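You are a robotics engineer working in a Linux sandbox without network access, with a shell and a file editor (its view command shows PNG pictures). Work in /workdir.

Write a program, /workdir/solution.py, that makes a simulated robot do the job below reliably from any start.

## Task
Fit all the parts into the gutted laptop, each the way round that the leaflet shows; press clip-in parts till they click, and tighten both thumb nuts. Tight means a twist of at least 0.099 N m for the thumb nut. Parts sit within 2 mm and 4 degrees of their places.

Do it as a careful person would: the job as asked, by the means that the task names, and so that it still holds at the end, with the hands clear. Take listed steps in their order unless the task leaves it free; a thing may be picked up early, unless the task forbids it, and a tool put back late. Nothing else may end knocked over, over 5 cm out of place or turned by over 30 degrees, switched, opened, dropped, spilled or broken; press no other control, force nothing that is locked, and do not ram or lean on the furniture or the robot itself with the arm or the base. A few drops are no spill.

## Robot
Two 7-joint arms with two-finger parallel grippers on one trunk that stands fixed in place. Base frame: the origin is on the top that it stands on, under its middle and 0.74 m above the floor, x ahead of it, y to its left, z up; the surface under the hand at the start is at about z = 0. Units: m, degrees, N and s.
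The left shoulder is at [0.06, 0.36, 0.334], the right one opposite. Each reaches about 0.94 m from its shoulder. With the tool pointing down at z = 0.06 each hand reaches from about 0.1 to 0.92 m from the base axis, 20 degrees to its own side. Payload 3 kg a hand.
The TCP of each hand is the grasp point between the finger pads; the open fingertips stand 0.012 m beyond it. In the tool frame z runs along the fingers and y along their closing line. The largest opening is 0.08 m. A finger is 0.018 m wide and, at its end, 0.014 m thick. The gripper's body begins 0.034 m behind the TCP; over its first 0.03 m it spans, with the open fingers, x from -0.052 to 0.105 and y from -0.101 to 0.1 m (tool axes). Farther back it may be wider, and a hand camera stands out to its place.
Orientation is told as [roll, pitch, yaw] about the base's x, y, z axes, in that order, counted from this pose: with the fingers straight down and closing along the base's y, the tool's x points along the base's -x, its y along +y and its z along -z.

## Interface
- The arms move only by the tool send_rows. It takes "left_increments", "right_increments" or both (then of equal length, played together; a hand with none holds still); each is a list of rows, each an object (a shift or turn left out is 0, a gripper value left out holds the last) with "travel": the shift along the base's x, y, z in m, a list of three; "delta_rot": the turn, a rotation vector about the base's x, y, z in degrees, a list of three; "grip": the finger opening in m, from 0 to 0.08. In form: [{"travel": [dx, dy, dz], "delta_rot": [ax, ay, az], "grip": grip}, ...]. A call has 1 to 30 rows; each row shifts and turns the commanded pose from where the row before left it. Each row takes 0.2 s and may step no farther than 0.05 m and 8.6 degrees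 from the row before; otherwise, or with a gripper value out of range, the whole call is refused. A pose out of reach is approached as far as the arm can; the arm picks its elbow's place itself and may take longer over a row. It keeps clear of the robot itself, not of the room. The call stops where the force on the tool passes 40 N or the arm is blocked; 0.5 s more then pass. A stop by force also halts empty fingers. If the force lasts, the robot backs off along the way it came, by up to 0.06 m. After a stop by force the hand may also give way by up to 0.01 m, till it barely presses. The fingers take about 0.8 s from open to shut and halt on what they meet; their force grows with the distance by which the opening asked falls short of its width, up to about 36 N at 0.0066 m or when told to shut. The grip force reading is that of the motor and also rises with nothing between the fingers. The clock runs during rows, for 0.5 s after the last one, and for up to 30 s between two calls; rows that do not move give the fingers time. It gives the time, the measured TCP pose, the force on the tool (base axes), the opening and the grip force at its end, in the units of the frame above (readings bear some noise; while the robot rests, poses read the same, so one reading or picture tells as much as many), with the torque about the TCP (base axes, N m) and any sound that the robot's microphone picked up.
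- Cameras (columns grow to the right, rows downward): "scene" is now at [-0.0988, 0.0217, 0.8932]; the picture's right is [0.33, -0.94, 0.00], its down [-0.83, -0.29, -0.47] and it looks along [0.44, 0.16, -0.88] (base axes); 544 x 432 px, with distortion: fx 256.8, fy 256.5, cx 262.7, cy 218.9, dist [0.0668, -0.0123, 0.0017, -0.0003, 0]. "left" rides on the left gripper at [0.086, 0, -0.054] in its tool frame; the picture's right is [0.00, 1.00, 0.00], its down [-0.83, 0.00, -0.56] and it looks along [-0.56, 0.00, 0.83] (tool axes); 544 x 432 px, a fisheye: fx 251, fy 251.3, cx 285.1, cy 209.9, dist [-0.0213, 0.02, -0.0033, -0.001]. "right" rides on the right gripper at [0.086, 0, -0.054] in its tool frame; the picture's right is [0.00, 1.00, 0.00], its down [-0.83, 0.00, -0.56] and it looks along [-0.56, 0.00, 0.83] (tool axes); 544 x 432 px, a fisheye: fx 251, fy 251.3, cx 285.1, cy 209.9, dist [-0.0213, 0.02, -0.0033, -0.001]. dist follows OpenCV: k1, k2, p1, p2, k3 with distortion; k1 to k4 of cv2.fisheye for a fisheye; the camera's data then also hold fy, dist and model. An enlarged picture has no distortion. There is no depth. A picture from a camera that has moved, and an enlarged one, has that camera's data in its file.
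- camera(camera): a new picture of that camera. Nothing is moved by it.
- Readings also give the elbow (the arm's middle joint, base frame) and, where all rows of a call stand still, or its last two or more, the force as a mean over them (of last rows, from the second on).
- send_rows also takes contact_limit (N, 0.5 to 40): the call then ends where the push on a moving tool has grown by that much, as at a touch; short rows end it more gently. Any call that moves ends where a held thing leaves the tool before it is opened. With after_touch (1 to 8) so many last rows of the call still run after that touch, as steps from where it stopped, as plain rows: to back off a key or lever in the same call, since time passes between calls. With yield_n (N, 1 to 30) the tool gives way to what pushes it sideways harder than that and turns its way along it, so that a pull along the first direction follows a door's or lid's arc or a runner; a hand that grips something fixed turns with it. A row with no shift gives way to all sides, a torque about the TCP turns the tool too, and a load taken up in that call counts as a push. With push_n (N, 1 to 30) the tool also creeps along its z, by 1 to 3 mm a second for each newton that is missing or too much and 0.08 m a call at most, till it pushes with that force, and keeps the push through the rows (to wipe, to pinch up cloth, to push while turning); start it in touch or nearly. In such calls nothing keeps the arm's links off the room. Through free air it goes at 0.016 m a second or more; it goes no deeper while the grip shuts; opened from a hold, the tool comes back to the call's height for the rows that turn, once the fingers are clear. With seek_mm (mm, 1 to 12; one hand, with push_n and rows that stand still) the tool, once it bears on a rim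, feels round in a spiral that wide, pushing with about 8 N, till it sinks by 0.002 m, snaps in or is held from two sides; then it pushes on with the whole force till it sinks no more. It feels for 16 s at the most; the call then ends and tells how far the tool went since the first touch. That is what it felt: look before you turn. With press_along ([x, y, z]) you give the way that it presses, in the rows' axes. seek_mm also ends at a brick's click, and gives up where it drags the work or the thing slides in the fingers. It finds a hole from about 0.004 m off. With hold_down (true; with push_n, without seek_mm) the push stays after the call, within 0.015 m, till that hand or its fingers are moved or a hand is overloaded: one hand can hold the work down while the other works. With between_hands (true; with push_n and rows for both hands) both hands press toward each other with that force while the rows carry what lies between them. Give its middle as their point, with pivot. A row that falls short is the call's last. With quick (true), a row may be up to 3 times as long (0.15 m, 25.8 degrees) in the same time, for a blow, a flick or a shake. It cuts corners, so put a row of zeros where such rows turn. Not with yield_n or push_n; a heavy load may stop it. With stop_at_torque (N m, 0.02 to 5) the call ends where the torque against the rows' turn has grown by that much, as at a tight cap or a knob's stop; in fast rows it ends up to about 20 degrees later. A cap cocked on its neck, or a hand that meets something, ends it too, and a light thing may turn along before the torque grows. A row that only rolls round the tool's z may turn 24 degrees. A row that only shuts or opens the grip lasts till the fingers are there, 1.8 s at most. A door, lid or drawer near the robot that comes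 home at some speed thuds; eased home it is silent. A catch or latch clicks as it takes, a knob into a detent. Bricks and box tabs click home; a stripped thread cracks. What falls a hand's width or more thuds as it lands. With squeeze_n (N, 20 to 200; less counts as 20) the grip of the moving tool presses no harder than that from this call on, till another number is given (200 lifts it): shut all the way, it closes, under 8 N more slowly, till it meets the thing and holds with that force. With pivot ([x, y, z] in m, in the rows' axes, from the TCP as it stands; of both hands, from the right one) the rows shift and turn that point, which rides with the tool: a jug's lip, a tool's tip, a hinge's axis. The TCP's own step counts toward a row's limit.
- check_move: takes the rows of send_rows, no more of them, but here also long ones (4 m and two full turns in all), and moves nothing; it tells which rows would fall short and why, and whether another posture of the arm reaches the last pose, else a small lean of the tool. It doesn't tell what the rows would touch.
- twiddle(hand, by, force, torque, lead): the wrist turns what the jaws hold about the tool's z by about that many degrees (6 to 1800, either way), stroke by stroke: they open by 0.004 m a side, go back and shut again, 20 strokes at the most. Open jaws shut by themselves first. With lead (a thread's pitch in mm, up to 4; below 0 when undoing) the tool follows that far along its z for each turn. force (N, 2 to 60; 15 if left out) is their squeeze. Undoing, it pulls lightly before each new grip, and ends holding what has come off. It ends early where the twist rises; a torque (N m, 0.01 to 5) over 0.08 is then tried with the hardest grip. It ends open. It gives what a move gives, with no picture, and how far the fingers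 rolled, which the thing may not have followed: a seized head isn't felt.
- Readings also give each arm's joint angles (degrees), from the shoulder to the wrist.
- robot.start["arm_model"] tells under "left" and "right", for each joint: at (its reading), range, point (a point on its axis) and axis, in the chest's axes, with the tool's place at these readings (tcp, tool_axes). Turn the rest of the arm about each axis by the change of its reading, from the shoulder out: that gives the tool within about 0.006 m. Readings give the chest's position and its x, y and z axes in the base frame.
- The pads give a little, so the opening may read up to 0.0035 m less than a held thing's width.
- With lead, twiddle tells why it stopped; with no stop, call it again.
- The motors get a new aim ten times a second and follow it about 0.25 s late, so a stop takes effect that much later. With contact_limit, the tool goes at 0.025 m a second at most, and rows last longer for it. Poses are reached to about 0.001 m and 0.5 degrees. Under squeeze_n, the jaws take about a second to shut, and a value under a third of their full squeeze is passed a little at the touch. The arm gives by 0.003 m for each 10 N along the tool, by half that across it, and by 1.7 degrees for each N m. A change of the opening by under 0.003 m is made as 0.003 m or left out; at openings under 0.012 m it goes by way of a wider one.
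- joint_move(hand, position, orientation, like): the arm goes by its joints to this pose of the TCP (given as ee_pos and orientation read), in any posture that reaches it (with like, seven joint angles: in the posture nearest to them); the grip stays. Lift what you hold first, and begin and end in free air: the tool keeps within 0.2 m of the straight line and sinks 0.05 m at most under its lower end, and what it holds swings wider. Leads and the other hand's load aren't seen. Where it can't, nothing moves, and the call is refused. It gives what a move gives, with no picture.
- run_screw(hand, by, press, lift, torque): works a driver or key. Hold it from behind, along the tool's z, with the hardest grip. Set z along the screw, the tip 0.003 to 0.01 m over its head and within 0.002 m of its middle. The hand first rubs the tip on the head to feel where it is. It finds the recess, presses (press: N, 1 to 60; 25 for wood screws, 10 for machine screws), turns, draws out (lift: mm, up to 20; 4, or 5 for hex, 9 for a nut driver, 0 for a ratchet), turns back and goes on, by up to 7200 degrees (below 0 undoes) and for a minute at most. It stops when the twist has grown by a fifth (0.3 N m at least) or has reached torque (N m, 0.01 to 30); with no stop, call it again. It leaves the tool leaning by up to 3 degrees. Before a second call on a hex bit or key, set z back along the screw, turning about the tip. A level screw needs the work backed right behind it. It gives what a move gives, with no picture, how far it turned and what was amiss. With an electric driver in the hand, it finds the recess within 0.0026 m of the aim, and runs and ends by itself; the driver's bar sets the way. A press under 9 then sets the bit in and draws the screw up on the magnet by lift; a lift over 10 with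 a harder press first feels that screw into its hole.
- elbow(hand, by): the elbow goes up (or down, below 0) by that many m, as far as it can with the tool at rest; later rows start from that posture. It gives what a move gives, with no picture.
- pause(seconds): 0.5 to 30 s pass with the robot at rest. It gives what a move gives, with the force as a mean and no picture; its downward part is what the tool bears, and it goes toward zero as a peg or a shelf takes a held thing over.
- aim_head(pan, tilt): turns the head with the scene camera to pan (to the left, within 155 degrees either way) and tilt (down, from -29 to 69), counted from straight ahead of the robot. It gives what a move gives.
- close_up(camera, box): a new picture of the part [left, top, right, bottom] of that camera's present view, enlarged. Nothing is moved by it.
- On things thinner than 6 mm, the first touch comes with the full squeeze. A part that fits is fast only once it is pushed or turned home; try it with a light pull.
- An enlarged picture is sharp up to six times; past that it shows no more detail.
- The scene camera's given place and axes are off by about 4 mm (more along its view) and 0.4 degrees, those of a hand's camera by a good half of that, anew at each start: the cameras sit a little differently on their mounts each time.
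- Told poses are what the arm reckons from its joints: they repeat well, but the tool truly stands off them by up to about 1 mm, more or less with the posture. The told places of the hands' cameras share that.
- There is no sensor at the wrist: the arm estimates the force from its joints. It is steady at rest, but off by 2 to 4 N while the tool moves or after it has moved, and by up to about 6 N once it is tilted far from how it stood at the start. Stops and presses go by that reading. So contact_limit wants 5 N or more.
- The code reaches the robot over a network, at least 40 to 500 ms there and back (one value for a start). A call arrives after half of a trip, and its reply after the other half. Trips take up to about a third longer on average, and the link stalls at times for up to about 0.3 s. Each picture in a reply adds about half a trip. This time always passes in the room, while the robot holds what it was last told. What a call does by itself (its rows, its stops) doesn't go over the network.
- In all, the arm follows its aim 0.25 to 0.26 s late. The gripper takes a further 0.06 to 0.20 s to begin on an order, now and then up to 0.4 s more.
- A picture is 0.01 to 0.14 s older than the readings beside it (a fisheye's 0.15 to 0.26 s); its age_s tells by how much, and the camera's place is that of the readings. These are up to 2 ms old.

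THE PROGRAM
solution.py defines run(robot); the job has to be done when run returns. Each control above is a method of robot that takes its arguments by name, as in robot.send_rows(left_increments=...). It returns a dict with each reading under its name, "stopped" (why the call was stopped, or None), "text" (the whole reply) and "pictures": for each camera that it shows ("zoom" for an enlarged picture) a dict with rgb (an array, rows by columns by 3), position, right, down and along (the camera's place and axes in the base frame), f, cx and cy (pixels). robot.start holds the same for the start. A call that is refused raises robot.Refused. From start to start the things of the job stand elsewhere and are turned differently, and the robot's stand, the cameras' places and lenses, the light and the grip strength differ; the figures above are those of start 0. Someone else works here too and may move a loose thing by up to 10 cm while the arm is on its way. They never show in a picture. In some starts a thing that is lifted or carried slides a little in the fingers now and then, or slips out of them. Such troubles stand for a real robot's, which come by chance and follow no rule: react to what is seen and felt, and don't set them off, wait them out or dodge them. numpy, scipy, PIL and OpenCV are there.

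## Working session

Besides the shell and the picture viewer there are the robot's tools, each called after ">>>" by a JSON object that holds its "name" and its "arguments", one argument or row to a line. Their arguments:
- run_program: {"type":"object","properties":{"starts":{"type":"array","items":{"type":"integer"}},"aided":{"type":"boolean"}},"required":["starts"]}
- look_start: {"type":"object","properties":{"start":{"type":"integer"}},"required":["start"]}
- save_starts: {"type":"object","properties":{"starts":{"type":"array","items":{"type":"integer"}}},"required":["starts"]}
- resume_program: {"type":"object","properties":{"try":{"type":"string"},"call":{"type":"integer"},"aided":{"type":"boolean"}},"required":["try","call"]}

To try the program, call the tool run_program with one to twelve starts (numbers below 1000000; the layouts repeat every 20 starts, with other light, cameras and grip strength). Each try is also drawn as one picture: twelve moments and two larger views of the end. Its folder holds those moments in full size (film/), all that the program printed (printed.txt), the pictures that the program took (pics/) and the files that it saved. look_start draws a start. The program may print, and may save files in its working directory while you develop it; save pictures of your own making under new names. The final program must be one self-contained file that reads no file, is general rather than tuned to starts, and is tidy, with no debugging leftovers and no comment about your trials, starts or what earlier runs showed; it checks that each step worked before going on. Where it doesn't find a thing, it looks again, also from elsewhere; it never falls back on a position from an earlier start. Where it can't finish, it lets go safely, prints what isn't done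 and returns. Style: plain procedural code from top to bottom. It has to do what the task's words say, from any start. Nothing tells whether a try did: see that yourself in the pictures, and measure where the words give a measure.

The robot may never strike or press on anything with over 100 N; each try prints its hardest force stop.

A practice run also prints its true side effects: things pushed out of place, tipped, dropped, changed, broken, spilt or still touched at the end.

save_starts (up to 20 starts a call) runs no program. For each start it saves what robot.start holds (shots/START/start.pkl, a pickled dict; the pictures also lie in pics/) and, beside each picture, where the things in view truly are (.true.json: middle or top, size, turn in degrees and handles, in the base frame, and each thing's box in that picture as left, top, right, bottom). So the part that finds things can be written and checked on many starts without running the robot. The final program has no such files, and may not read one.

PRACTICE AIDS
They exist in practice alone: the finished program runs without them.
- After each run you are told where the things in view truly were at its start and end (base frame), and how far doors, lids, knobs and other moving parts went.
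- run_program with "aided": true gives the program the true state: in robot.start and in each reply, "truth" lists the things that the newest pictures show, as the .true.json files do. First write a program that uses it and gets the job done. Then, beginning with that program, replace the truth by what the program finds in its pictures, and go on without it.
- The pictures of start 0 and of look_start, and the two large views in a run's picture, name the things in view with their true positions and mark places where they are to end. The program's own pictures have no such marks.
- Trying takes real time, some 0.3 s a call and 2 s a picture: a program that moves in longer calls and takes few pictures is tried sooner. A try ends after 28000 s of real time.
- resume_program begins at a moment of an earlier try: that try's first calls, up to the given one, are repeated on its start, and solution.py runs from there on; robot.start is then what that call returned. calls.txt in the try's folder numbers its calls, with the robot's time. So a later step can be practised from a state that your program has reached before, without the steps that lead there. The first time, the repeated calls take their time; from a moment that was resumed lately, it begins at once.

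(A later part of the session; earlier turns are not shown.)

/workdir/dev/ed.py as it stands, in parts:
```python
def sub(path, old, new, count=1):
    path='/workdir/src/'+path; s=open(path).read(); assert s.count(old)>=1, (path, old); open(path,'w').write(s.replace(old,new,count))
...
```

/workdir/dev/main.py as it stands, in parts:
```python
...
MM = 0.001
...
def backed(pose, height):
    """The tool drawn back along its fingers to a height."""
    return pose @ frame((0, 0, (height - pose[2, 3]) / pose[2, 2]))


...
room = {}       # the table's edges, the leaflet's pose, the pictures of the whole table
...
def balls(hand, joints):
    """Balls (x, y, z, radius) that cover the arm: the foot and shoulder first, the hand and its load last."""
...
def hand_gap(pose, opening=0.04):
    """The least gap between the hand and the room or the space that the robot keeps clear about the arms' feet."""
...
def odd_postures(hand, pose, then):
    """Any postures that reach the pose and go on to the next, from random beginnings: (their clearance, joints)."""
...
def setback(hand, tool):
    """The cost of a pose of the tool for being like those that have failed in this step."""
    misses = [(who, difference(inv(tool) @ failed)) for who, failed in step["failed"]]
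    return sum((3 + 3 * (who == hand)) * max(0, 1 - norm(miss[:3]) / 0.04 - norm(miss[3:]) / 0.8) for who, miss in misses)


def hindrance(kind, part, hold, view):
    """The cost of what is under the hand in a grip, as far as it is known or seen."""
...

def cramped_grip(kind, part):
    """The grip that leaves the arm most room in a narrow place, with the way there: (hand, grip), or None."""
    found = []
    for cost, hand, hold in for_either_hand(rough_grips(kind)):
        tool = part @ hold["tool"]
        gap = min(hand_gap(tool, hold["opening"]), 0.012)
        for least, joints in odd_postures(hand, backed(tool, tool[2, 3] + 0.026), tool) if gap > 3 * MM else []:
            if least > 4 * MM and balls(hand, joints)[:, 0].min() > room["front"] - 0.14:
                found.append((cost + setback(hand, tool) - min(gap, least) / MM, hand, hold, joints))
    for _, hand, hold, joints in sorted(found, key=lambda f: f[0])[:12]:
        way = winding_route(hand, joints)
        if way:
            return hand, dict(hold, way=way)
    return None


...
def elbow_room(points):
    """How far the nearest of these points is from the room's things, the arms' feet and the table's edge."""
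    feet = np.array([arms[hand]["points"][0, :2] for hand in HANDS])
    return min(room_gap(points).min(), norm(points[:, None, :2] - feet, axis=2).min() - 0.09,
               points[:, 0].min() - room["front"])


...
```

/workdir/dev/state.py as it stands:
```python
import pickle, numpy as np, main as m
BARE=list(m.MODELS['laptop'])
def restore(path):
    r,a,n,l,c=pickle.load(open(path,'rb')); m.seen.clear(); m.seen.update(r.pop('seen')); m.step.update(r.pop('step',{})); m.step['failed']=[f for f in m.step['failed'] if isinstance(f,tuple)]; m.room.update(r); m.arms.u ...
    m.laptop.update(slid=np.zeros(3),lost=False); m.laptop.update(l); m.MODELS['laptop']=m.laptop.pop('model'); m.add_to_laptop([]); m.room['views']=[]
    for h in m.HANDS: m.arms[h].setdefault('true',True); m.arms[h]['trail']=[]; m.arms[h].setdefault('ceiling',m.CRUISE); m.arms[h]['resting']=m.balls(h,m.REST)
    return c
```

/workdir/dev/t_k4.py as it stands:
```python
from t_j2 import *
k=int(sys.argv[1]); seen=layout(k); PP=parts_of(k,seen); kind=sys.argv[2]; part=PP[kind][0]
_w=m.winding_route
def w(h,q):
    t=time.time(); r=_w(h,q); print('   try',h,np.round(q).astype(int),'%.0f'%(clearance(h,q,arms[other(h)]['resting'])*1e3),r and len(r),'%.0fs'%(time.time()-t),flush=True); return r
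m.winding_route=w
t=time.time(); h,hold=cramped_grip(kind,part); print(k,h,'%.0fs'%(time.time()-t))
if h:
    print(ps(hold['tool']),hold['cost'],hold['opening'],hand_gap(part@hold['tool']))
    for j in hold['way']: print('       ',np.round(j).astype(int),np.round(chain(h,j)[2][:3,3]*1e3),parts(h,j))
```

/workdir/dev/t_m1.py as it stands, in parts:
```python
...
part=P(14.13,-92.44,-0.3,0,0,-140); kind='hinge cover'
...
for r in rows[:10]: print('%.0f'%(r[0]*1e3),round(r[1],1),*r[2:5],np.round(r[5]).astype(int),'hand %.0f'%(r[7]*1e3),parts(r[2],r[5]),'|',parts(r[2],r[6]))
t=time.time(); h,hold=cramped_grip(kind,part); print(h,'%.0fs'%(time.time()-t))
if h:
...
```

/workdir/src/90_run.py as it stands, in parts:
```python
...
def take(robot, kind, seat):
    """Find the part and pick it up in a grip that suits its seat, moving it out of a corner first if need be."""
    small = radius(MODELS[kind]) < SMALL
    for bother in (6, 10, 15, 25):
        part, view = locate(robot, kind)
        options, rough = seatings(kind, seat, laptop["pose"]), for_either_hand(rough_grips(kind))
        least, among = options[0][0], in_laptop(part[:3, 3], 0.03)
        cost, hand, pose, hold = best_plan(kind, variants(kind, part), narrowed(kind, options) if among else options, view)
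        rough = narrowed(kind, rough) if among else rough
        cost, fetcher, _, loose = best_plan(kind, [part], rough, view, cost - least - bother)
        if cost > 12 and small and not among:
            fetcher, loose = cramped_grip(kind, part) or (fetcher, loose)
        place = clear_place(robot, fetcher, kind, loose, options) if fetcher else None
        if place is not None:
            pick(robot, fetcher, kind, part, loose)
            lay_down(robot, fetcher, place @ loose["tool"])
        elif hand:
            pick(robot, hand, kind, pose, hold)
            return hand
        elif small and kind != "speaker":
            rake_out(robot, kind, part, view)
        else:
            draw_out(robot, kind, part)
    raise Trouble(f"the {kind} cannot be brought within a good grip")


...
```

```bash
cd /workdir; cat > /tmp/e.py <<'E'
exec(open('/workdir/dev/ed.py').read())
sub(R,'''        if cost > 12 and small and not among:
            fetcher, loose = cramped_grip(kind, part) or (fetcher, loose)
''','''        if cost > 12 and small and elbow_room(part[None, :3, 3]) < 0.1:
            fetcher, loose = cramped_grip(kind, part, view) or (fetcher, loose)
''')
sub(H,'def cramped_grip(kind, part):','def cramped_grip(kind, part, view):')
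sub(H,'''        gap = min(hand_gap(tool, hold["opening"]), 0.012)
        for least, joints in odd_postures(hand, backed(tool, tool[2, 3] + 0.026), tool) if gap > 3 * MM else []:
            if least > 4 * MM and balls(hand, joints)[:, 0].min() > room["front"] - 0.14:
                found.append((cost + setback(hand, tool) - min(gap, least) / MM, hand, hold, joints))
''','''        gap = min(hand_gap(tool, hold["opening"]), 0.012)
        if gap > 3 * MM and hindrance(kind, part, hold, view) < 8:
            for least, joints in odd_postures(hand, backed(tool, tool[2, 3] + 0.026), tool):
                if least > 4 * MM and balls(hand, joints)[:, 0].min() > room["front"] - 0.14:
                    found.append((cost + setback(hand, tool) - min(gap, least) / MM, hand, hold, joints))
''')
E
python /tmp/e.py; sh build.sh; sed -i "s/for f in m.step\['failed'\] if isinstance(f,tuple)\]/for f in m.step.get('failed',[]) if isinstance(f,tuple)]; m.step.setdefault('wary',1)/" dev/state.py; sed -i 's/cramped_grip(kind,part)/cramped_grip(kind,part,None)/' dev/t_k4.py dev/t_m1.py
cd dev; (timeout 500 python t_k4.py 13 'charging jack' | tail -8) & (timeout 500 python t_k4.py 15 'charging jack' | tail -8); wait; cat ../src/40_pictures.py
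```

```text
   try left [   8  -24  118  161 -146   13 -155] 14 None 7s
   try left [  13  -31  123  161  157   14 -100] 10 4 3s
13 left 37s
(-9.40 -6.52 16.76 | 180.00 24.00 -60.00) 7.4 0.05720092736387073 0.009720563927437833
        [  87  -45   31  170  130  -24 -103] [103.  70. 320.]  sh 17
        [ 89 -43  76 154 138 -28 -72] [-173.  105.  330.]  
        [ 62 -27  89 163 124  -7 -81] [-92.  63. 174.] pole 12(18) 
        [  13  -31  123  161  157   14 -100] [-23.  90.  43.] pole 18(12) sh 10
   try left [  26  -53  109  153 -117  -18 -147] 23 3 6s
15 left 76s
(0.00 3.37 17.05 | 180.00 33.00 90.00) 3.3 0.029900000000000003 0.013559424027497671
        [  33  -57   41  165 -154  -28  -72] [154. 119. 269.]  sh 9
        [  76  -63   64  156 -160  -29  -65] [-111.  120.  281.]  
        [  26  -53  109  153 -117  -18 -147] [-76. 105.  43.]  
# ---------------------------------------------------------------- pictures

CAMERA = frame((0.086, 0, -0.054), np.array([(0, 1, 0), (-0.8276, 0, -0.5613), (-0.5613, 0, 0.8276)]).T)


def project(view, points):
    seen = carry(inv(view["pose"]), points)
    return view["f"] * seen[..., :2] / np.maximum(seen[..., 2:], 0.01) + view["centre"]


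def sample(image, pixels, how=cv2.INTER_LINEAR, outside=0):
    pixels = np.asarray(pixels, np.float32).reshape(len(pixels), -1, 2)
    return cv2.remap(image, pixels[..., 0], pixels[..., 1], how, borderValue=outside)


def as_view(picture):
    axes = Rotation.from_matrix(np.array([picture["right"], picture["down"], picture["along"]]).T).as_matrix()
    return {"pose": frame(picture["position"], axes), "f": picture["f"], "rgb": picture["rgb"].astype(np.float32),
            "centre": np.array([picture["cx"], picture["cy"]])}


def is_teal(rgb):
    red, green, blue = np.moveaxis(rgb, -1, 0)
    return (green > 1.15 * red + 2) & (blue > 1.1 * red) & (np.abs(green - blue) < 0.25 * green)


def picture_of(robot, hand, point, reach):
    """An enlarged view of what lies within reach of a point, with the hand's own parts marked as hidden."""
    arm, camera = arms[hand], tool_pose(hand) @ CAMERA
    lens, ray = arm["lens"], carry(inv(camera @ arm["mount"]), point)
    middle = lens["f"] * np.arctan2(norm(ray[:2]), ray[2]) * ray[:2] / (norm(ray[:2]) + 1e-9) + (lens["cx"], lens["cy"])
    half = np.clip(lens["f"] * np.arctan(reach / norm(ray)), 45, 150)
    middle = np.clip(middle, half, np.array(lens["rgb"].shape[1::-1]) - half)
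    box = [int(edge) for edge in (*(middle - half), *(middle + half))]
    view = as_view(robot.close_up(camera=hand, box=box)["pictures"]["zoom"])
    view.update(told=view["pose"], pose=view["pose"] @ arm["mount"], hand=hand, point=np.array(point), maps={},
                rgb=cv2.GaussianBlur(view["rgb"], (0, 0), 0.8))
    view["hidden"] = np.zeros(view["rgb"].shape[:2], np.uint8)
    gap = now[hand + "_finger_gap"] / 2
    finger = [(x, gap + y, z) for x in (-0.011, 0.011) for y, z in ((-MM, TIP), (0.015, TIP), (-MM, -0.04), (0.036, -0.04))]
    body = list(itertools.product((-0.05, 0.035), (-0.11, 0.11), (-0.031, -0.06)))
    for corners in (np.array(finger), np.array(finger) * (1, -1, 1), np.array(body)):
        hide(view, carry(tool_pose(hand), corners))
    return view


def hide(view, corners, margin=1):
    outline = cv2.convexHull(np.clip(project(view, corners), -9999, 9999).astype(np.int32))
    cv2.fillConvexPoly(view["hidden"], outline, 1)
    cv2.polylines(view["hidden"], [outline], True, 1, 2 * margin)


def measure_room(robot):
    """Find the table's edges, and with them the walls, by the head's camera."""
    x, y = np.meshgrid(np.arange(-0.4, 1.1, 0.004), np.arange(-1.4, 1.6, 0.004))
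    table = np.zeros(x.shape, np.uint8)
    for pan, tilt in ((50, 58), (-45, 62), (0, 62)):
        now.update(robot.aim_head(pan=pan, tilt=tilt))
        picture = robot.camera(camera="scene")["pictures"]["scene"]
        view = as_view(picture)
        lens = np.array([[view["f"], 0, picture["cx"]], [0, picture["fy"], picture["cy"]], [0, 0, 1]])
        straight = cv2.undistort(cv2.blur(view["rgb"], (2, 2)), lens, np.array(picture["dist"]))
        table |= sample(np.uint8(is_teal(straight)), project(view, np.dstack([x, y, 0 * x])), cv2.INTER_NEAREST)
    table = cv2.morphologyEx(table, cv2.MORPH_OPEN, np.ones((9, 9), np.uint8))
    across, along = x[0, table.sum(0) > 60], y[table.sum(1) > 25, 0]
    if len(across) < 50 or len(along) < 50:
        raise Trouble("the table is not in sight")
    room.update(front=across.min(), back=across.max(), right=along.min(), left=along.max())


def in_sight(hand, pose, point):
    ray = np.linspace(carry(pose, CAMERA[:3, 3]), point, 12)[:-1]
    feet = np.vstack([balls(h, posture(h))[:4] for h in HANDS])
    return between(np.c_[ray, 0 * ray[:, 0]], feet) > 0 and ("leaflet" not in room or room_gap(ray).min() > 0)


def overlook(robot, hand, point, height, turned=0):
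    """Bring the camera over a point, with the tool at this height and the wrist turned about so much from plain."""
    plain, options = bearing_of(hand, point) + turned, []
    for slant, aside in itertools.product((10, 22, 34, 44), range(-180, 180, 30)):
        ahead = (height - CAMERA[2, 3]) * np.tan(slant * DEGREE) - CAMERA[0, 3]
        place = carry(flat(point[0], point[1], height, plain + aside), (-ahead, 0, 0))
        options.append((5 * slant + abs(aside), upright(*place, plain + aside)))
    return go(robot, hand, [pose for _, pose in sorted(options, key=lambda o: o[0]) if in_sight(hand, pose, point)])


def nearest_hands(point):
    return sorted(HANDS, key=lambda hand: norm(arms[hand]["points"][0, :2] - point[:2]))


def balance(hand):
    """Scale the camera's colours so that the table has its own."""
    table = [view["rgb"][is_teal(view["rgb"])] for view in room["views"] if view["hand"] == hand]
    if not sum(len(pixels) for pixels in table):
        raise Trouble(f"the {hand} camera does not see the table")
    arms[hand]["gain"] = np.float32(TABLE / np.median(np.vstack(table), axis=0))


def survey(robot, turned=0):
    """Take pictures of the whole table from above."""
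    room["views"] = []
    across = np.linspace(room["left"] - 0.17, room["right"] + 0.17, 6)
    spots = [np.array((x, y, 0.0)) for y in across for x in (room["back"] - 0.19, room["front"] + 0.2)]
    feet = np.array([arms[hand]["points"][0, :2] for hand in HANDS])
    for hand in HANDS:
        for spot in spots:
            if nearest_hands(spot)[0] == hand:
                spot[0] += 0.14 * (norm(feet - spot[:2], axis=1).min() < 0.15)
                try:
                    overlook(robot, hand, spot, OVER_ALL, turned)
                    room["views"].append(picture_of(robot, hand, spot, 0.27))
                except Trouble as trouble:
                    print("Part of the table is not seen:", trouble)
        balance(hand)
```

>>> {"name": "run_program", "arguments": {
  "starts": [22,23,24,27,28,29,30,33,34,35,36,37]
}}

```text
start 22: the program ran to its end; ended at 3077 s after 1723 calls; force stops 0; side effects: none; picture: runs/062_start22/film.png
truly, at the start (base frame, m): gutted laptop middle [0.315, 0.211, 0.009], turned -88.0 degrees; main board middle [0.353, 0.708, 0.017], turned 1.0 degrees; heat sink middle [0.417, 0.508, 0.009], turned -125.0 degrees; port board middle [0.65, -0.04, 0.005], turned 178.0 degrees; laptop speaker middle [0.658, -0.126, 0.005], turned 117.0 degrees; laptop speaker middle [0.503, 0.012, 0.005], turned 105.0 degrees; processor middle [0.247, -0.118, 0.015], turned -91.0 degrees; ram module middle [0.243, -0.044, 0.016], turned -91.0 degrees; ram module middle [0.305, -0.046, 0.016], turned -91.0 degrees; solid state stick middle [0.305, -0.144, 0.016], turned -91.0 degrees; wifi card middle [0.246, -0.178, 0.016], turned -91.0 degrees; coin cell middle [0.299, -0.216, 0.016], turned -91.0 degrees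; thumb nut middle [0.513, 0.163, 0.005], turned -116.0 degrees; hinge cover middle [0.407, -0.112, 0.005], turned 74.0 degrees; hinge cover middle [0.392, -0.023, 0.005], turned 111.0 degrees; slim hard disk middle [0.322, -0.34, 0.004], turned 4.0 degrees
truly, at the end (base frame, m): gutted laptop middle [0.354, 0.215, 0.009], turned -89.0 degrees; main board middle [0.388, 0.184, 0.022], turned -89.0 degrees; heat sink middle [0.41, 0.302, 0.019], turned -89.0 degrees; cooling fan middle [0.406, 0.339, 0.015], turned -89.0 degrees; port board middle [0.346, 0.352, 0.017], turned -88.0 degrees; laptop speaker middle [0.286, 0.066, 0.015], turned -90.0 degrees; laptop speaker middle [0.283, 0.362, 0.015], turned 91.0 degrees; ram module middle [0.364, 0.145, 0.02], turned -89.0 degrees; ram module middle [0.414, 0.146, 0.02], turned -89.0 degrees; solid state stick middle [0.347, 0.239, 0.02], turned -89.0 degrees; wifi card middle [0.417, 0.095, 0.02], turned -90.0 degrees; thumb nut middle [0.373, 0.252, 0.028], turned -132.0 degrees; hinge cover middle [0.459, 0.159, 0.015], turned 91.0 degrees; hinge cover middle [0.458, 0.273, 0.015], turned 90.0 degrees; slim hard disk middle [0.285, 0.129, 0.014], turned -89.0 degrees; flat battery pack middle [0.283, 0.258, 0.015], turned -89.0 degrees
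6 coin cell has slid too far in fingers.; 8 port board is not where it was.; 10 thumb nut lies out of reach.

start 23: the program ran to its end; ended at 2764 s after 1632 calls; force stops 1, the hardest at 40 N; side effects: none; picture: runs/062_start23/film.png
truly, at the start (base frame, m): gutted laptop middle [0.313, 0.307, 0.009], turned -84.0 degrees; main board middle [0.37, 0.798, 0.015], turned -62.0 degrees; heat sink middle [0.399, 0.591, 0.009], turned -76.0 degrees; cooling fan middle [0.395, 0.715, 0.005], turned -86.0 degrees; port board middle [0.19, -0.179, 0.005], turned -180.0 degrees; laptop speaker middle [0.672, 0.173, 0.005], turned 44.0 degrees; laptop speaker middle [0.474, -0.061, 0.005], turned -111.0 degrees; processor middle [0.252, -0.027, 0.015], turned -89.0 degrees; ram module middle [0.244, 0.047, 0.016], turned -89.0 degrees; ram module middle [0.306, 0.048, 0.016], turned -89.0 degrees; solid state stick middle [0.31, -0.05, 0.016], turned -89.0 degrees; wifi card middle [0.253, -0.087, 0.016], turned -89.0 degrees; coin cell middle [0.307, -0.122, 0.016], turned -89.0 degrees; thumb nut middle [0.564, 0.029, 0.005], turned 115.0 degrees; thumb nut middle [0.391, -0.169, 0.005], turned 146.0 degrees; charging jack middle [0.525, 0.044, 0.006], turned -143.0 degrees
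truly, at the end (base frame, m): gutted laptop middle [0.349, 0.311, 0.009], turned -86.0 degrees; main board middle [0.386, 0.281, 0.022], turned -86.0 degrees; heat sink middle [0.4, 0.4, 0.019], turned -86.0 degrees; cooling fan middle [0.394, 0.437, 0.015], turned -86.0 degrees; port board middle [0.334, 0.447, 0.017], turned -85.0 degrees; laptop speaker middle [0.29, 0.158, 0.015], turned -86.0 degrees; laptop speaker middle [0.269, 0.454, 0.015], turned 94.0 degrees; ram module middle [0.364, 0.242, 0.02], turned -86.0 degrees; ram module middle [0.414, 0.245, 0.02], turned -86.0 degrees; solid state stick middle [0.342, 0.334, 0.02], turned -86.0 degrees; wifi card middle [0.42, 0.195, 0.02], turned -86.0 degrees; coin cell middle [0.37, 0.191, 0.02], turned -85.0 degrees; thumb nut middle [0.367, 0.348, 0.028], turned 102.0 degrees; charging jack middle [0.432, 0.158, 0.016], turned -86.0 degrees; hinge cover middle [0.458, 0.261, 0.015], turned 94.0 degrees; hinge cover middle [0.45, 0.375, 0.015], turned 94.0 degrees

start 24: the program ran to its end; ended at 2513 s after 1581 calls; force stops 0; side effects: none; picture: runs/062_start24/film.png
truly, at the start (base frame, m): gutted laptop middle [0.311, 0.165, 0.009], turned -94.0 degrees; main board middle [0.307, 0.627, 0.014], turned -21.0 degrees; heat sink middle [0.41, 0.435, 0.009], turned -90.0 degrees; cooling fan middle [0.569, 0.655, 0.005], turned 179.0 degrees; port board middle [0.564, 0.02, 0.005], turned 19.0 degrees; laptop speaker middle [0.573, -0.117, 0.005], turned -97.0 degrees; laptop speaker middle [0.385, -0.123, 0.005], turned -72.0 degrees; processor middle [0.234, -0.148, 0.015], turned -94.0 degrees; ram module middle [0.233, -0.074, 0.016], turned -94.0 degrees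; ram module middle [0.294, -0.078, 0.016], turned -94.0 degrees; solid state stick middle [0.29, -0.176, 0.016], turned -94.0 degrees; wifi card middle [0.23, -0.208, 0.016], turned -94.0 degrees; coin cell middle [0.282, -0.248, 0.016], turned -94.0 degrees; thumb nut middle [0.348, -0.046, 0.005], turned -68.0 degrees; charging jack middle [0.651, -0.182, 0.006], turned 57.0 degrees; hinge cover middle [0.561, -0.207, 0.005], turned -173.0 degrees
truly, at the end (base frame, m): gutted laptop middle [0.309, 0.166, 0.009], turned -93.0 degrees; main board middle [0.341, 0.132, 0.022], turned -93.0 degrees; heat sink middle [0.371, 0.249, 0.019], turned -93.0 degrees; cooling fan middle [0.37, 0.285, 0.015], turned -93.0 degrees; port board middle [0.312, 0.303, 0.017], turned -94.0 degrees; laptop speaker middle [0.23, 0.022, 0.015], turned -94.0 degrees; laptop speaker middle [0.249, 0.317, 0.015], turned -93.0 degrees; ram module middle [0.315, 0.095, 0.02], turned -93.0 degrees; ram module middle [0.365, 0.092, 0.02], turned -93.0 degrees; solid state stick middle [0.305, 0.19, 0.02], turned -93.0 degrees; wifi card middle [0.364, 0.041, 0.02], turned -94.0 degrees; charging jack middle [0.372, 0.004, 0.016], turned -93.0 degrees; hinge cover middle [0.411, 0.102, 0.015], turned -93.0 degrees; hinge cover middle [0.418, 0.216, 0.015], turned 87.0 degrees; slim hard disk middle [0.234, 0.085, 0.014], turned -93.0 degrees; flat battery pack middle [0.242, 0.214, 0.015], turned -93.0 degrees
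16 right arm was stopped: stopped (right hand): held thing left

start 27: the program ran to its end; ended at 2866 s after 1856 calls; force stops 2, the hardest at 40 N; side effects: none; picture: runs/062_start27/film.png
truly, at the start (base frame, m): gutted laptop middle [0.331, 0.413, 0.009], turned -91.0 degrees; main board middle [0.082, 0.644, 0.009], turned -97.0 degrees; heat sink middle [0.432, 0.68, 0.009], turned -84.0 degrees; cooling fan middle [0.446, 0.82, 0.005], turned 88.0 degrees; port board middle [0.339, -0.066, 0.005], turned -7.0 degrees; laptop speaker middle [0.44, 0.046, 0.005], turned -145.0 degrees; laptop speaker middle [0.095, 0.031, 0.005], turned -57.0 degrees; processor middle [0.249, 0.088, 0.015], turned -90.0 degrees; ram module middle [0.243, 0.162, 0.016], turned -90.0 degrees; ram module middle [0.305, 0.162, 0.016], turned -90.0 degrees; solid state stick middle [0.307, 0.064, 0.016], turned -90.0 degrees; wifi card middle [0.249, 0.028, 0.016], turned -90.0 degrees; coin cell middle [0.303, -0.008, 0.016], turned -90.0 degrees; thumb nut middle [0.128, 0.215, 0.005], turned -151.0 degrees; thumb nut middle [0.606, -0.012, 0.005], turned -149.0 degrees; charging jack middle [0.184, 0.059, 0.006], turned 53.0 degrees
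truly, at the end (base frame, m): gutted laptop middle [0.365, 0.411, 0.009], turned -92.0 degrees; main board middle [0.398, 0.378, 0.022], turned -92.0 degrees; heat sink middle [0.425, 0.496, 0.019], turned -92.0 degrees; cooling fan middle [0.423, 0.533, 0.015], turned -92.0 degrees; port board middle [0.364, 0.549, 0.017], turned -92.0 degrees; laptop speaker middle [0.3, 0.561, 0.015], turned -92.0 degrees; laptop speaker middle [0.29, 0.266, 0.015], turned -92.0 degrees; processor middle [0.416, 0.446, 0.019], turned -91.0 degrees; ram module middle [0.373, 0.341, 0.02], turned -92.0 degrees; ram module middle [0.423, 0.34, 0.02], turned -92.0 degrees; solid state stick middle [0.36, 0.436, 0.02], turned -92.0 degrees; wifi card middle [0.423, 0.289, 0.02], turned -92.0 degrees; coin cell middle [0.373, 0.29, 0.02], turned -91.0 degrees; thumb nut middle [0.446, 0.445, 0.028], turned -77.0 degrees; thumb nut middle [0.386, 0.447, 0.028], turned -165.0 degrees; charging jack middle [0.432, 0.251, 0.016], turned -92.0 degrees
7 left arm was stopped: stopped (left hand): held thing left t; 12 hinge cover has slid too far in fingers.; 16 battery does not go home. x3; 16 battery does not lie right in its place.; 16 Looking all over table for battery.; 17 left arm was stopped: stopped (left hand): held thing left t

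start 28: the program ran to its end; ended at 2477 s after 1597 calls; force stops 0; side effects: none; picture: runs/062_start28/film.png
truly, at the start (base frame, m): gutted laptop middle [0.295, 0.212, 0.009], turned -89.0 degrees; main board middle [0.306, 0.665, 0.016], turned -155.0 degrees; heat sink middle [0.372, 0.48, 0.009], turned -80.0 degrees; cooling fan middle [0.363, 0.619, 0.005], turned -75.0 degrees; port board middle [0.448, -0.157, 0.005], turned 58.0 degrees; laptop speaker middle [0.474, -0.061, 0.005], turned 118.0 degrees; laptop speaker middle [0.111, 0.123, 0.005], turned 19.0 degrees; processor middle [0.207, -0.132, 0.015], turned -91.0 degrees; ram module middle [0.202, -0.058, 0.016], turned -91.0 degrees; ram module middle [0.264, -0.059, 0.016], turned -91.0 degrees; solid state stick middle [0.265, -0.157, 0.016], turned -91.0 degrees; wifi card middle [0.207, -0.192, 0.016], turned -91.0 degrees; coin cell middle [0.26, -0.229, 0.016], turned -91.0 degrees; thumb nut middle [0.559, 0.042, 0.005], turned 111.0 degrees; thumb nut middle [0.05, -0.225, 0.005], turned 12.0 degrees; charging jack middle [0.397, -0.039, 0.006], turned -176.0 degrees
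truly, at the end (base frame, m): gutted laptop middle [0.336, 0.214, 0.009], turned -91.0 degrees; main board middle [0.369, 0.182, 0.022], turned -91.0 degrees; heat sink middle [0.393, 0.3, 0.019], turned -91.0 degrees; cooling fan middle [0.39, 0.337, 0.015], turned -91.0 degrees; port board middle [0.331, 0.351, 0.017], turned -89.0 degrees; laptop speaker middle [0.264, 0.067, 0.015], turned 90.0 degrees; laptop speaker middle [0.267, 0.362, 0.015], turned 89.0 degrees; ram module middle [0.345, 0.144, 0.02], turned -91.0 degrees; ram module middle [0.395, 0.144, 0.02], turned -91.0 degrees; solid state stick middle [0.329, 0.239, 0.02], turned -91.0 degrees; wifi card middle [0.396, 0.093, 0.02], turned -91.0 degrees; coin cell middle [0.346, 0.093, 0.02], turned -94.0 degrees; thumb nut middle [0.356, 0.25, 0.028], turned -147.0 degrees; charging jack middle [0.406, 0.055, 0.016], turned -91.0 degrees; hinge cover middle [0.44, 0.156, 0.015], turned -91.0 degrees; hinge cover middle [0.441, 0.27, 0.015], turned 89.0 degrees
12 hinge cover is not where it was.

start 29: the program ran to its end; ended at 2656 s after 1557 calls; force stops 3, the hardest at 40 N; side effects: none; picture: runs/062_start29/film.png
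truly, at the start (base frame, m): gutted laptop middle [0.318, 0.51, 0.009], turned -89.0 degrees; main board middle [0.148, 0.834, 0.016], turned -16.0 degrees; heat sink middle [0.41, 0.814, 0.009], turned -100.0 degrees; cooling fan middle [0.227, 0.99, 0.005], turned -127.0 degrees; port board middle [0.524, 0.023, 0.005], turned -128.0 degrees; laptop speaker middle [0.489, 0.323, 0.005], turned -77.0 degrees; laptop speaker middle [0.367, -0.024, 0.005], turned 92.0 degrees; processor middle [0.228, 0.169, 0.015], turned -95.0 degrees; ram module middle [0.229, 0.243, 0.016], turned -95.0 degrees; ram module middle [0.29, 0.238, 0.016], turned -95.0 degrees; solid state stick middle [0.284, 0.14, 0.016], turned -95.0 degrees; wifi card middle [0.223, 0.109, 0.016], turned -95.0 degrees; coin cell middle [0.274, 0.069, 0.016], turned -95.0 degrees; thumb nut middle [0.443, 0.152, 0.005], turned 83.0 degrees; charging jack middle [0.439, 0.212, 0.006], turned -140.0 degrees; hinge cover middle [0.378, 0.047, 0.005], turned -20.0 degrees
truly, at the end (base frame, m): gutted laptop middle [0.292, 0.51, 0.009], turned -91.0 degrees; main board middle [0.326, 0.478, 0.022], turned -91.0 degrees; heat sink middle [0.351, 0.596, 0.019], turned -91.0 degrees; cooling fan middle [0.348, 0.632, 0.015], turned -91.0 degrees; port board middle [0.288, 0.647, 0.017], turned -91.0 degrees; laptop speaker middle [0.22, 0.363, 0.015], turned -91.0 degrees; laptop speaker middle [0.225, 0.659, 0.015], turned -91.0 degrees; processor middle [0.343, 0.546, 0.019], turned -91.0 degrees; ram module middle [0.301, 0.44, 0.02], turned -91.0 degrees; ram module middle [0.351, 0.439, 0.02], turned -91.0 degrees; solid state stick middle [0.287, 0.534, 0.02], turned -91.0 degrees; wifi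 card middle [0.353, 0.388, 0.02], turned -91.0 degrees; thumb nut middle [0.313, 0.546, 0.028], turned 67.0 degrees; charging jack middle [0.362, 0.351, 0.016], turned -91.0 degrees; hinge cover middle [0.396, 0.452, 0.015], turned 89.0 degrees; hinge cover middle [0.398, 0.566, 0.015], turned 89.0 degrees
FAILED 15 hard disk
0 right hand has no clear way to its aim. x3; 0 left hand does not feel laptop's floor.; 15 no hand reaches place of hard disk. x10

start 30: the program ran to its end; ended at 4008 s after 2452 calls; force stops 2, the hardest at 40 N; side effects: none; picture: runs/062_start30/film.png
truly, at the start (base frame, m): gutted laptop middle [0.289, 0.047, 0.009], turned -90.0 degrees; main board middle [0.291, 0.545, 0.016], turned -40.0 degrees; heat sink middle [0.351, 0.315, 0.009], turned -81.0 degrees; cooling fan middle [0.345, 0.482, 0.005], turned -81.0 degrees; port board middle [0.453, -0.299, 0.005], turned 17.0 degrees; laptop speaker middle [0.353, -0.449, 0.005], turned -113.0 degrees; laptop speaker middle [0.45, -0.199, 0.005], turned 46.0 degrees; processor middle [0.204, -0.274, 0.015], turned -88.0 degrees; ram module middle [0.195, -0.2, 0.016], turned -88.0 degrees; ram module middle [0.257, -0.198, 0.016], turned -88.0 degrees; solid state stick middle [0.263, -0.295, 0.016], turned -88.0 degrees; wifi card middle [0.207, -0.334, 0.016], turned -88.0 degrees; coin cell middle [0.262, -0.368, 0.016], turned -88.0 degrees; hinge cover middle [0.074, -0.219, 0.005], turned -47.0 degrees; hinge cover middle [0.015, -0.093, 0.005], turned -140.0 degrees; slim hard disk middle [0.355, -0.252, 0.004], turned -4.0 degrees
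truly, at the end (base frame, m): gutted laptop middle [0.29, 0.047, 0.009], turned -90.0 degrees; main board middle [0.324, 0.016, 0.022], turned -90.0 degrees; heat sink middle [0.347, 0.134, 0.019], turned -90.0 degrees; cooling fan middle [0.343, 0.17, 0.015], turned -90.0 degrees; port board middle [0.284, 0.184, 0.017], turned -90.0 degrees; laptop speaker middle [0.219, 0.195, 0.015], turned -90.0 degrees; laptop speaker middle [0.22, -0.1, 0.015], turned 90.0 degrees; ram module middle [0.3, -0.023, 0.02], turned -90.0 degrees; ram module middle [0.35, -0.022, 0.02], turned -90.0 degrees; solid state stick middle [0.284, 0.071, 0.02], turned -90.0 degrees; wifi card middle [0.374, 0.21, 0.017], turned 90.0 degrees; coin cell middle [0.302, -0.074, 0.02], turned -130.0 degrees; hinge cover middle [0.394, 0.105, 0.015], turned -91.0 degrees; hinge cover middle [0.395, -0.009, 0.015], turned -90.0 degrees; slim hard disk middle [0.22, -0.038, 0.014], turned -90.0 degrees; flat battery pack middle [0.219, 0.091, 0.015], turned -90.0 degrees
FAILED 3 wifi card
3 wifi card has slid too far in fingers.; 3 left arm was stopped: stopped (left hand): held thing left t x2; 3 Looking all over table for wifi card. x13; 3 wifi card is not where it was.; 3 wifi card is nowhere to be seen. x6; 7 cooling fan does not go home. x2

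start 33: the program ran to its end; ended at 2989 s after 1751 calls; force stops 0; side effects: none; picture: runs/062_start33/film.png
truly, at the start (base frame, m): gutted laptop middle [0.285, 0.26, 0.009], turned -90.0 degrees; main board middle [0.124, 0.599, 0.016], turned 142.0 degrees; heat sink middle [0.354, 0.567, 0.009], turned -100.0 degrees; cooling fan middle [0.348, 0.776, 0.005], turned 142.0 degrees; port board middle [0.4, -0.081, 0.005], turned -16.0 degrees; laptop speaker middle [0.45, 0.033, 0.005], turned -60.0 degrees; laptop speaker middle [0.556, -0.127, 0.005], turned -150.0 degrees; processor middle [0.245, -0.059, 0.015], turned -86.0 degrees; ram module middle [0.234, 0.014, 0.016], turned -86.0 degrees; ram module middle [0.296, 0.019, 0.016], turned -86.0 degrees; solid state stick middle [0.305, -0.079, 0.016], turned -86.0 degrees; wifi card middle [0.25, -0.119, 0.016], turned -86.0 degrees; coin cell middle [0.306, -0.151, 0.016], turned -86.0 degrees; charging jack middle [-0.034, 0.077, 0.006], turned 153.0 degrees; hinge cover middle [0.43, 0.247, 0.005], turned 71.0 degrees; hinge cover middle [0.136, -0.062, 0.005], turned -23.0 degrees
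truly, at the end (base frame, m): gutted laptop middle [0.306, 0.261, 0.009], turned -90.0 degrees; main board middle [0.34, 0.229, 0.022], turned -90.0 degrees; heat sink middle [0.364, 0.347, 0.019], turned -90.0 degrees; cooling fan middle [0.361, 0.384, 0.015], turned -90.0 degrees; port board middle [0.301, 0.399, 0.017], turned -89.0 degrees; laptop speaker middle [0.237, 0.41, 0.015], turned -90.0 degrees; laptop speaker middle [0.235, 0.114, 0.015], turned -90.0 degrees; processor middle [0.356, 0.297, 0.019], turned -90.0 degrees; ram module middle [0.366, 0.191, 0.02], turned -90.0 degrees; ram module middle [0.316, 0.191, 0.02], turned -90.0 degrees; solid state stick middle [0.3, 0.285, 0.02], turned -90.0 degrees; wifi card middle [0.368, 0.14, 0.02], turned -90.0 degrees; hinge cover middle [0.411, 0.204, 0.015], turned -90.0 degrees; hinge cover middle [0.412, 0.318, 0.015], turned -90.0 degrees; slim hard disk middle [0.236, 0.177, 0.014], turned -90.0 degrees; flat battery pack middle [0.236, 0.306, 0.015], turned -90.0 degrees
FAILED 6 coin cell
6 coin cell is not where it was. x10; 11 fingers did not close on thumb nut.

start 34: the program ran to its end; ended at 2547 s after 1698 calls; force stops 1, the hardest at 40 N; side effects: none; picture: runs/062_start34/film.png
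truly, at the start (base frame, m): gutted laptop middle [0.324, 0.324, 0.009], turned -89.0 degrees; main board middle [0.234, 0.754, 0.018], turned 76.0 degrees; heat sink middle [0.431, 0.594, 0.009], turned -105.0 degrees; cooling fan middle [0.427, 0.819, 0.005], turned 167.0 degrees; port board middle [0.407, -0.003, 0.005], turned -126.0 degrees; laptop speaker middle [0.512, -0.089, 0.005], turned -3.0 degrees; laptop speaker middle [0.427, 0.086, 0.005], turned 86.0 degrees; processor middle [0.249, -0.012, 0.015], turned -90.0 degrees; ram module middle [0.243, 0.062, 0.016], turned -90.0 degrees; ram module middle [0.305, 0.062, 0.016], turned -90.0 degrees; solid state stick middle [0.307, -0.036, 0.016], turned -90.0 degrees; wifi card middle [0.249, -0.072, 0.016], turned -90.0 degrees; coin cell middle [0.303, -0.108, 0.016], turned -90.0 degrees; thumb nut middle [0.554, 0.235, 0.005], turned -85.0 degrees; charging jack middle [0.691, 0.17, 0.006], turned -122.0 degrees; hinge cover middle [0.08, -0.087, 0.005], turned -159.0 degrees
truly, at the end (base frame, m): gutted laptop middle [0.366, 0.328, 0.009], turned -90.0 degrees; main board middle [0.4, 0.296, 0.022], turned -90.0 degrees; heat sink middle [0.424, 0.414, 0.019], turned -90.0 degrees; cooling fan middle [0.42, 0.451, 0.015], turned -90.0 degrees; port board middle [0.36, 0.465, 0.017], turned -89.0 degrees; laptop speaker middle [0.296, 0.476, 0.015], turned 90.0 degrees; laptop speaker middle [0.295, 0.18, 0.015], turned 90.0 degrees; ram module middle [0.376, 0.258, 0.02], turned -90.0 degrees; ram module middle [0.426, 0.258, 0.02], turned -90.0 degrees; solid state stick middle [0.36, 0.352, 0.02], turned -90.0 degrees; wifi card middle [0.428, 0.207, 0.02], turned -90.0 degrees;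 thumb nut middle [0.386, 0.364, 0.028], turned -10.0 degrees; charging jack middle [0.438, 0.17, 0.016], turned -90.0 degrees; hinge cover middle [0.471, 0.384, 0.015], turned -90.0 degrees; hinge cover middle [0.471, 0.27, 0.015], turned -90.0 degrees; slim hard disk middle [0.296, 0.243, 0.014], turned -90.0 degrees
8 port board has slid too far in fingers.; 8 port board is not where it was.; 8 left hand was stopped: stopped in row 4 (left hand): held th

start 35: the program ran to its end; ended at 2903 s after 1745 calls; force stops 1, the hardest at 40 N; side effects: none; picture: runs/062_start35/film.png
truly, at the start (base frame, m): gutted laptop middle [0.282, 0.206, 0.009], turned -91.0 degrees; main board middle [0.275, 0.706, 0.015], turned 146.0 degrees; heat sink middle [0.331, 0.481, 0.009], turned -95.0 degrees; cooling fan middle [0.378, 0.694, 0.005], turned 7.0 degrees; port board middle [0.303, -0.131, 0.005], turned -106.0 degrees; laptop speaker middle [0.463, -0.188, 0.005], turned -49.0 degrees; laptop speaker middle [0.337, -0.037, 0.005], turned 159.0 degrees; processor middle [0.147, -0.118, 0.015], turned -92.0 degrees; ram module middle [0.144, -0.044, 0.016], turned -92.0 degrees; ram module middle [0.206, -0.045, 0.016], turned -92.0 degrees; solid state stick middle [0.205, -0.143, 0.016], turned -92.0 degrees; wifi card middle [0.146, -0.178, 0.016], turned -92.0 degrees; coin cell middle [0.199, -0.215, 0.016], turned -92.0 degrees; thumb nut middle [0.512, -0.096, 0.005], turned -5.0 degrees; charging jack middle [-0.062, 0.09, 0.006], turned 42.0 degrees; hinge cover middle [0.403, -0.151, 0.005], turned 105.0 degrees
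truly, at the end (base frame, m): gutted laptop middle [0.282, 0.205, 0.009], turned -91.0 degrees; main board middle [0.316, 0.172, 0.022], turned -91.0 degrees; heat sink middle [0.341, 0.29, 0.019], turned -91.0 degrees; cooling fan middle [0.338, 0.326, 0.015], turned -91.0 degrees; port board middle [0.278, 0.342, 0.017], turned -91.0 degrees; laptop speaker middle [0.209, 0.058, 0.015], turned -91.0 degrees; laptop speaker middle [0.214, 0.354, 0.015], turned -91.0 degrees; ram module middle [0.291, 0.135, 0.02], turned -91.0 degrees; ram module middle [0.341, 0.134, 0.02], turned -91.0 degrees; solid state stick middle [0.277, 0.229, 0.02], turned -91.0 degrees; wifi card middle [0.342, 0.083, 0.02], turned -92.0 degrees; coin cell middle [0.292, 0.084, 0.02], turned -92.0 degrees; thumb nut middle [0.303, 0.241, 0.028], turned -172.0 degrees; hinge cover middle [0.386, 0.146, 0.015], turned 89.0 degrees; hinge cover middle [0.388, 0.26, 0.015], turned -91.0 degrees; slim hard disk middle [0.21, 0.121, 0.014], turned -91.0 degrees
0 left arm was stopped: stopped (left hand): held thing left t; 9 left arm was stopped: stopped (left hand): held thing left t

start 36: the program ran to its end; ended at 3007 s after 1791 calls; force stops 0; side effects: none; picture: runs/062_start36/film.png
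truly, at the start (base frame, m): gutted laptop middle [0.281, 0.275, 0.009], turned -90.0 degrees; main board middle [0.136, 0.577, 0.015], turned 76.0 degrees; heat sink middle [0.375, 0.536, 0.009], turned -98.0 degrees; cooling fan middle [0.392, 0.67, 0.005], turned -107.0 degrees; port board middle [0.574, 0.107, 0.005], turned 119.0 degrees; laptop speaker middle [0.357, -0.143, 0.005], turned 106.0 degrees; laptop speaker middle [0.331, -0.246, 0.005], turned 89.0 degrees; processor middle [0.23, -0.036, 0.015], turned -91.0 degrees; ram module middle [0.225, 0.038, 0.016], turned -91.0 degrees; ram module middle [0.287, 0.036, 0.016], turned -91.0 degrees; solid state stick middle [0.287, -0.062, 0.016], turned -91.0 degrees; wifi card middle [0.228, -0.096, 0.016], turned -91.0 degrees; coin cell middle [0.281, -0.133, 0.016], turned -91.0 degrees; thumb nut middle [0.118, -0.117, 0.005], turned -22.0 degrees; thumb nut middle [0.389, 0.012, 0.005], turned -90.0 degrees; charging jack middle [0.373, -0.084, 0.006], turned 120.0 degrees
truly, at the end (base frame, m): gutted laptop middle [0.32, 0.278, 0.009], turned -92.0 degrees; main board middle [0.353, 0.245, 0.022], turned -92.0 degrees; heat sink middle [0.38, 0.363, 0.019], turned -92.0 degrees; cooling fan middle [0.377, 0.399, 0.015], turned -92.0 degrees; port board middle [0.318, 0.415, 0.017], turned -90.0 degrees; laptop speaker middle [0.245, 0.132, 0.015], turned -92.0 degrees; laptop speaker middle [0.255, 0.427, 0.015], turned 88.0 degrees; processor middle [0.371, 0.312, 0.019], turned -92.0 degrees; ram module middle [0.328, 0.208, 0.02], turned -92.0 degrees; ram module middle [0.378, 0.206, 0.02], turned -92.0 degrees; solid state stick middle [0.315, 0.302, 0.02], turned -92.0 degrees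; wifi card middle [0.378, 0.155, 0.02], turned -92.0 degrees; coin cell middle [0.328, 0.157, 0.02], turned -99.0 degrees; thumb nut middle [0.401, 0.311, 0.028], turned -109.0 degrees; charging jack middle [0.387, 0.117, 0.016], turned -91.0 degrees; hinge cover middle [0.427, 0.331, 0.015], turned 88.0 degrees
17 left hand has no clear way to its aim.; 18 speaker does not go into its place.

start 37: the program ran to its end; ended at 2967 s after 1730 calls; force stops 2, the hardest at 40 N; side effects: none; picture: runs/062_start37/film.png
truly, at the start (base frame, m): gutted laptop middle [0.325, 0.42, 0.009], turned -90.0 degrees; main board middle [0.207, 0.735, 0.018], turned -158.0 degrees; heat sink middle [0.438, 0.689, 0.009], turned -106.0 degrees; cooling fan middle [0.403, 0.876, 0.005], turned 6.0 degrees; port board middle [0.052, 0.166, 0.005], turned -114.0 degrees; laptop speaker middle [0.486, 0.099, 0.005], turned -89.0 degrees; laptop speaker middle [0.138, 0.267, 0.005], turned 4.0 degrees; processor middle [0.249, 0.088, 0.015], turned -90.0 degrees; ram module middle [0.243, 0.162, 0.016], turned -90.0 degrees; ram module middle [0.305, 0.162, 0.016], turned -90.0 degrees; solid state stick middle [0.307, 0.064, 0.016], turned -90.0 degrees; wifi card middle [0.249, 0.028, 0.016], turned -90.0 degrees; coin cell middle [0.303, -0.008, 0.016], turned -90.0 degrees; thumb nut middle [0.506, 0.046, 0.005], turned -42.0 degrees; thumb nut middle [0.539, 0.193, 0.005], turned -80.0 degrees; charging jack middle [0.467, 0.199, 0.006], turned -108.0 degrees
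truly, at the end (base frame, m): gutted laptop middle [0.367, 0.423, 0.009], turned -91.0 degrees; main board middle [0.4, 0.391, 0.022], turned -90.0 degrees; heat sink middle [0.425, 0.51, 0.019], turned -91.0 degrees; cooling fan middle [0.422, 0.546, 0.015], turned -91.0 degrees; port board middle [0.362, 0.56, 0.017], turned -89.0 degrees; laptop speaker middle [0.295, 0.276, 0.015], turned -90.0 degrees; laptop speaker middle [0.298, 0.572, 0.015], turned 89.0 degrees; processor middle [0.417, 0.459, 0.019], turned -91.0 degrees; ram module middle [0.376, 0.353, 0.02], turned -90.0 degrees; ram module middle [0.426, 0.353, 0.02], turned -90.0 degrees; solid state stick middle [0.361, 0.447, 0.02], turned -91.0 degrees; wifi card middle [0.428, 0.302, 0.02], turned -90.0 degrees; coin cell middle [0.378, 0.302, 0.02], turned -105.0 degrees; thumb nut middle [0.387, 0.459, 0.028], turned -62.0 degrees; thumb nut middle [0.447, 0.459, 0.028], turned -94.0 degrees; charging jack middle [0.437, 0.265, 0.016], turned -91.0 degrees
9 heat sink is not where it was.; 15 right arm was stopped: stopped (right hand): held thing left; 16 left arm was stopped: stopped (left hand): held thing left t; 16 Looking all over table for battery.
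```

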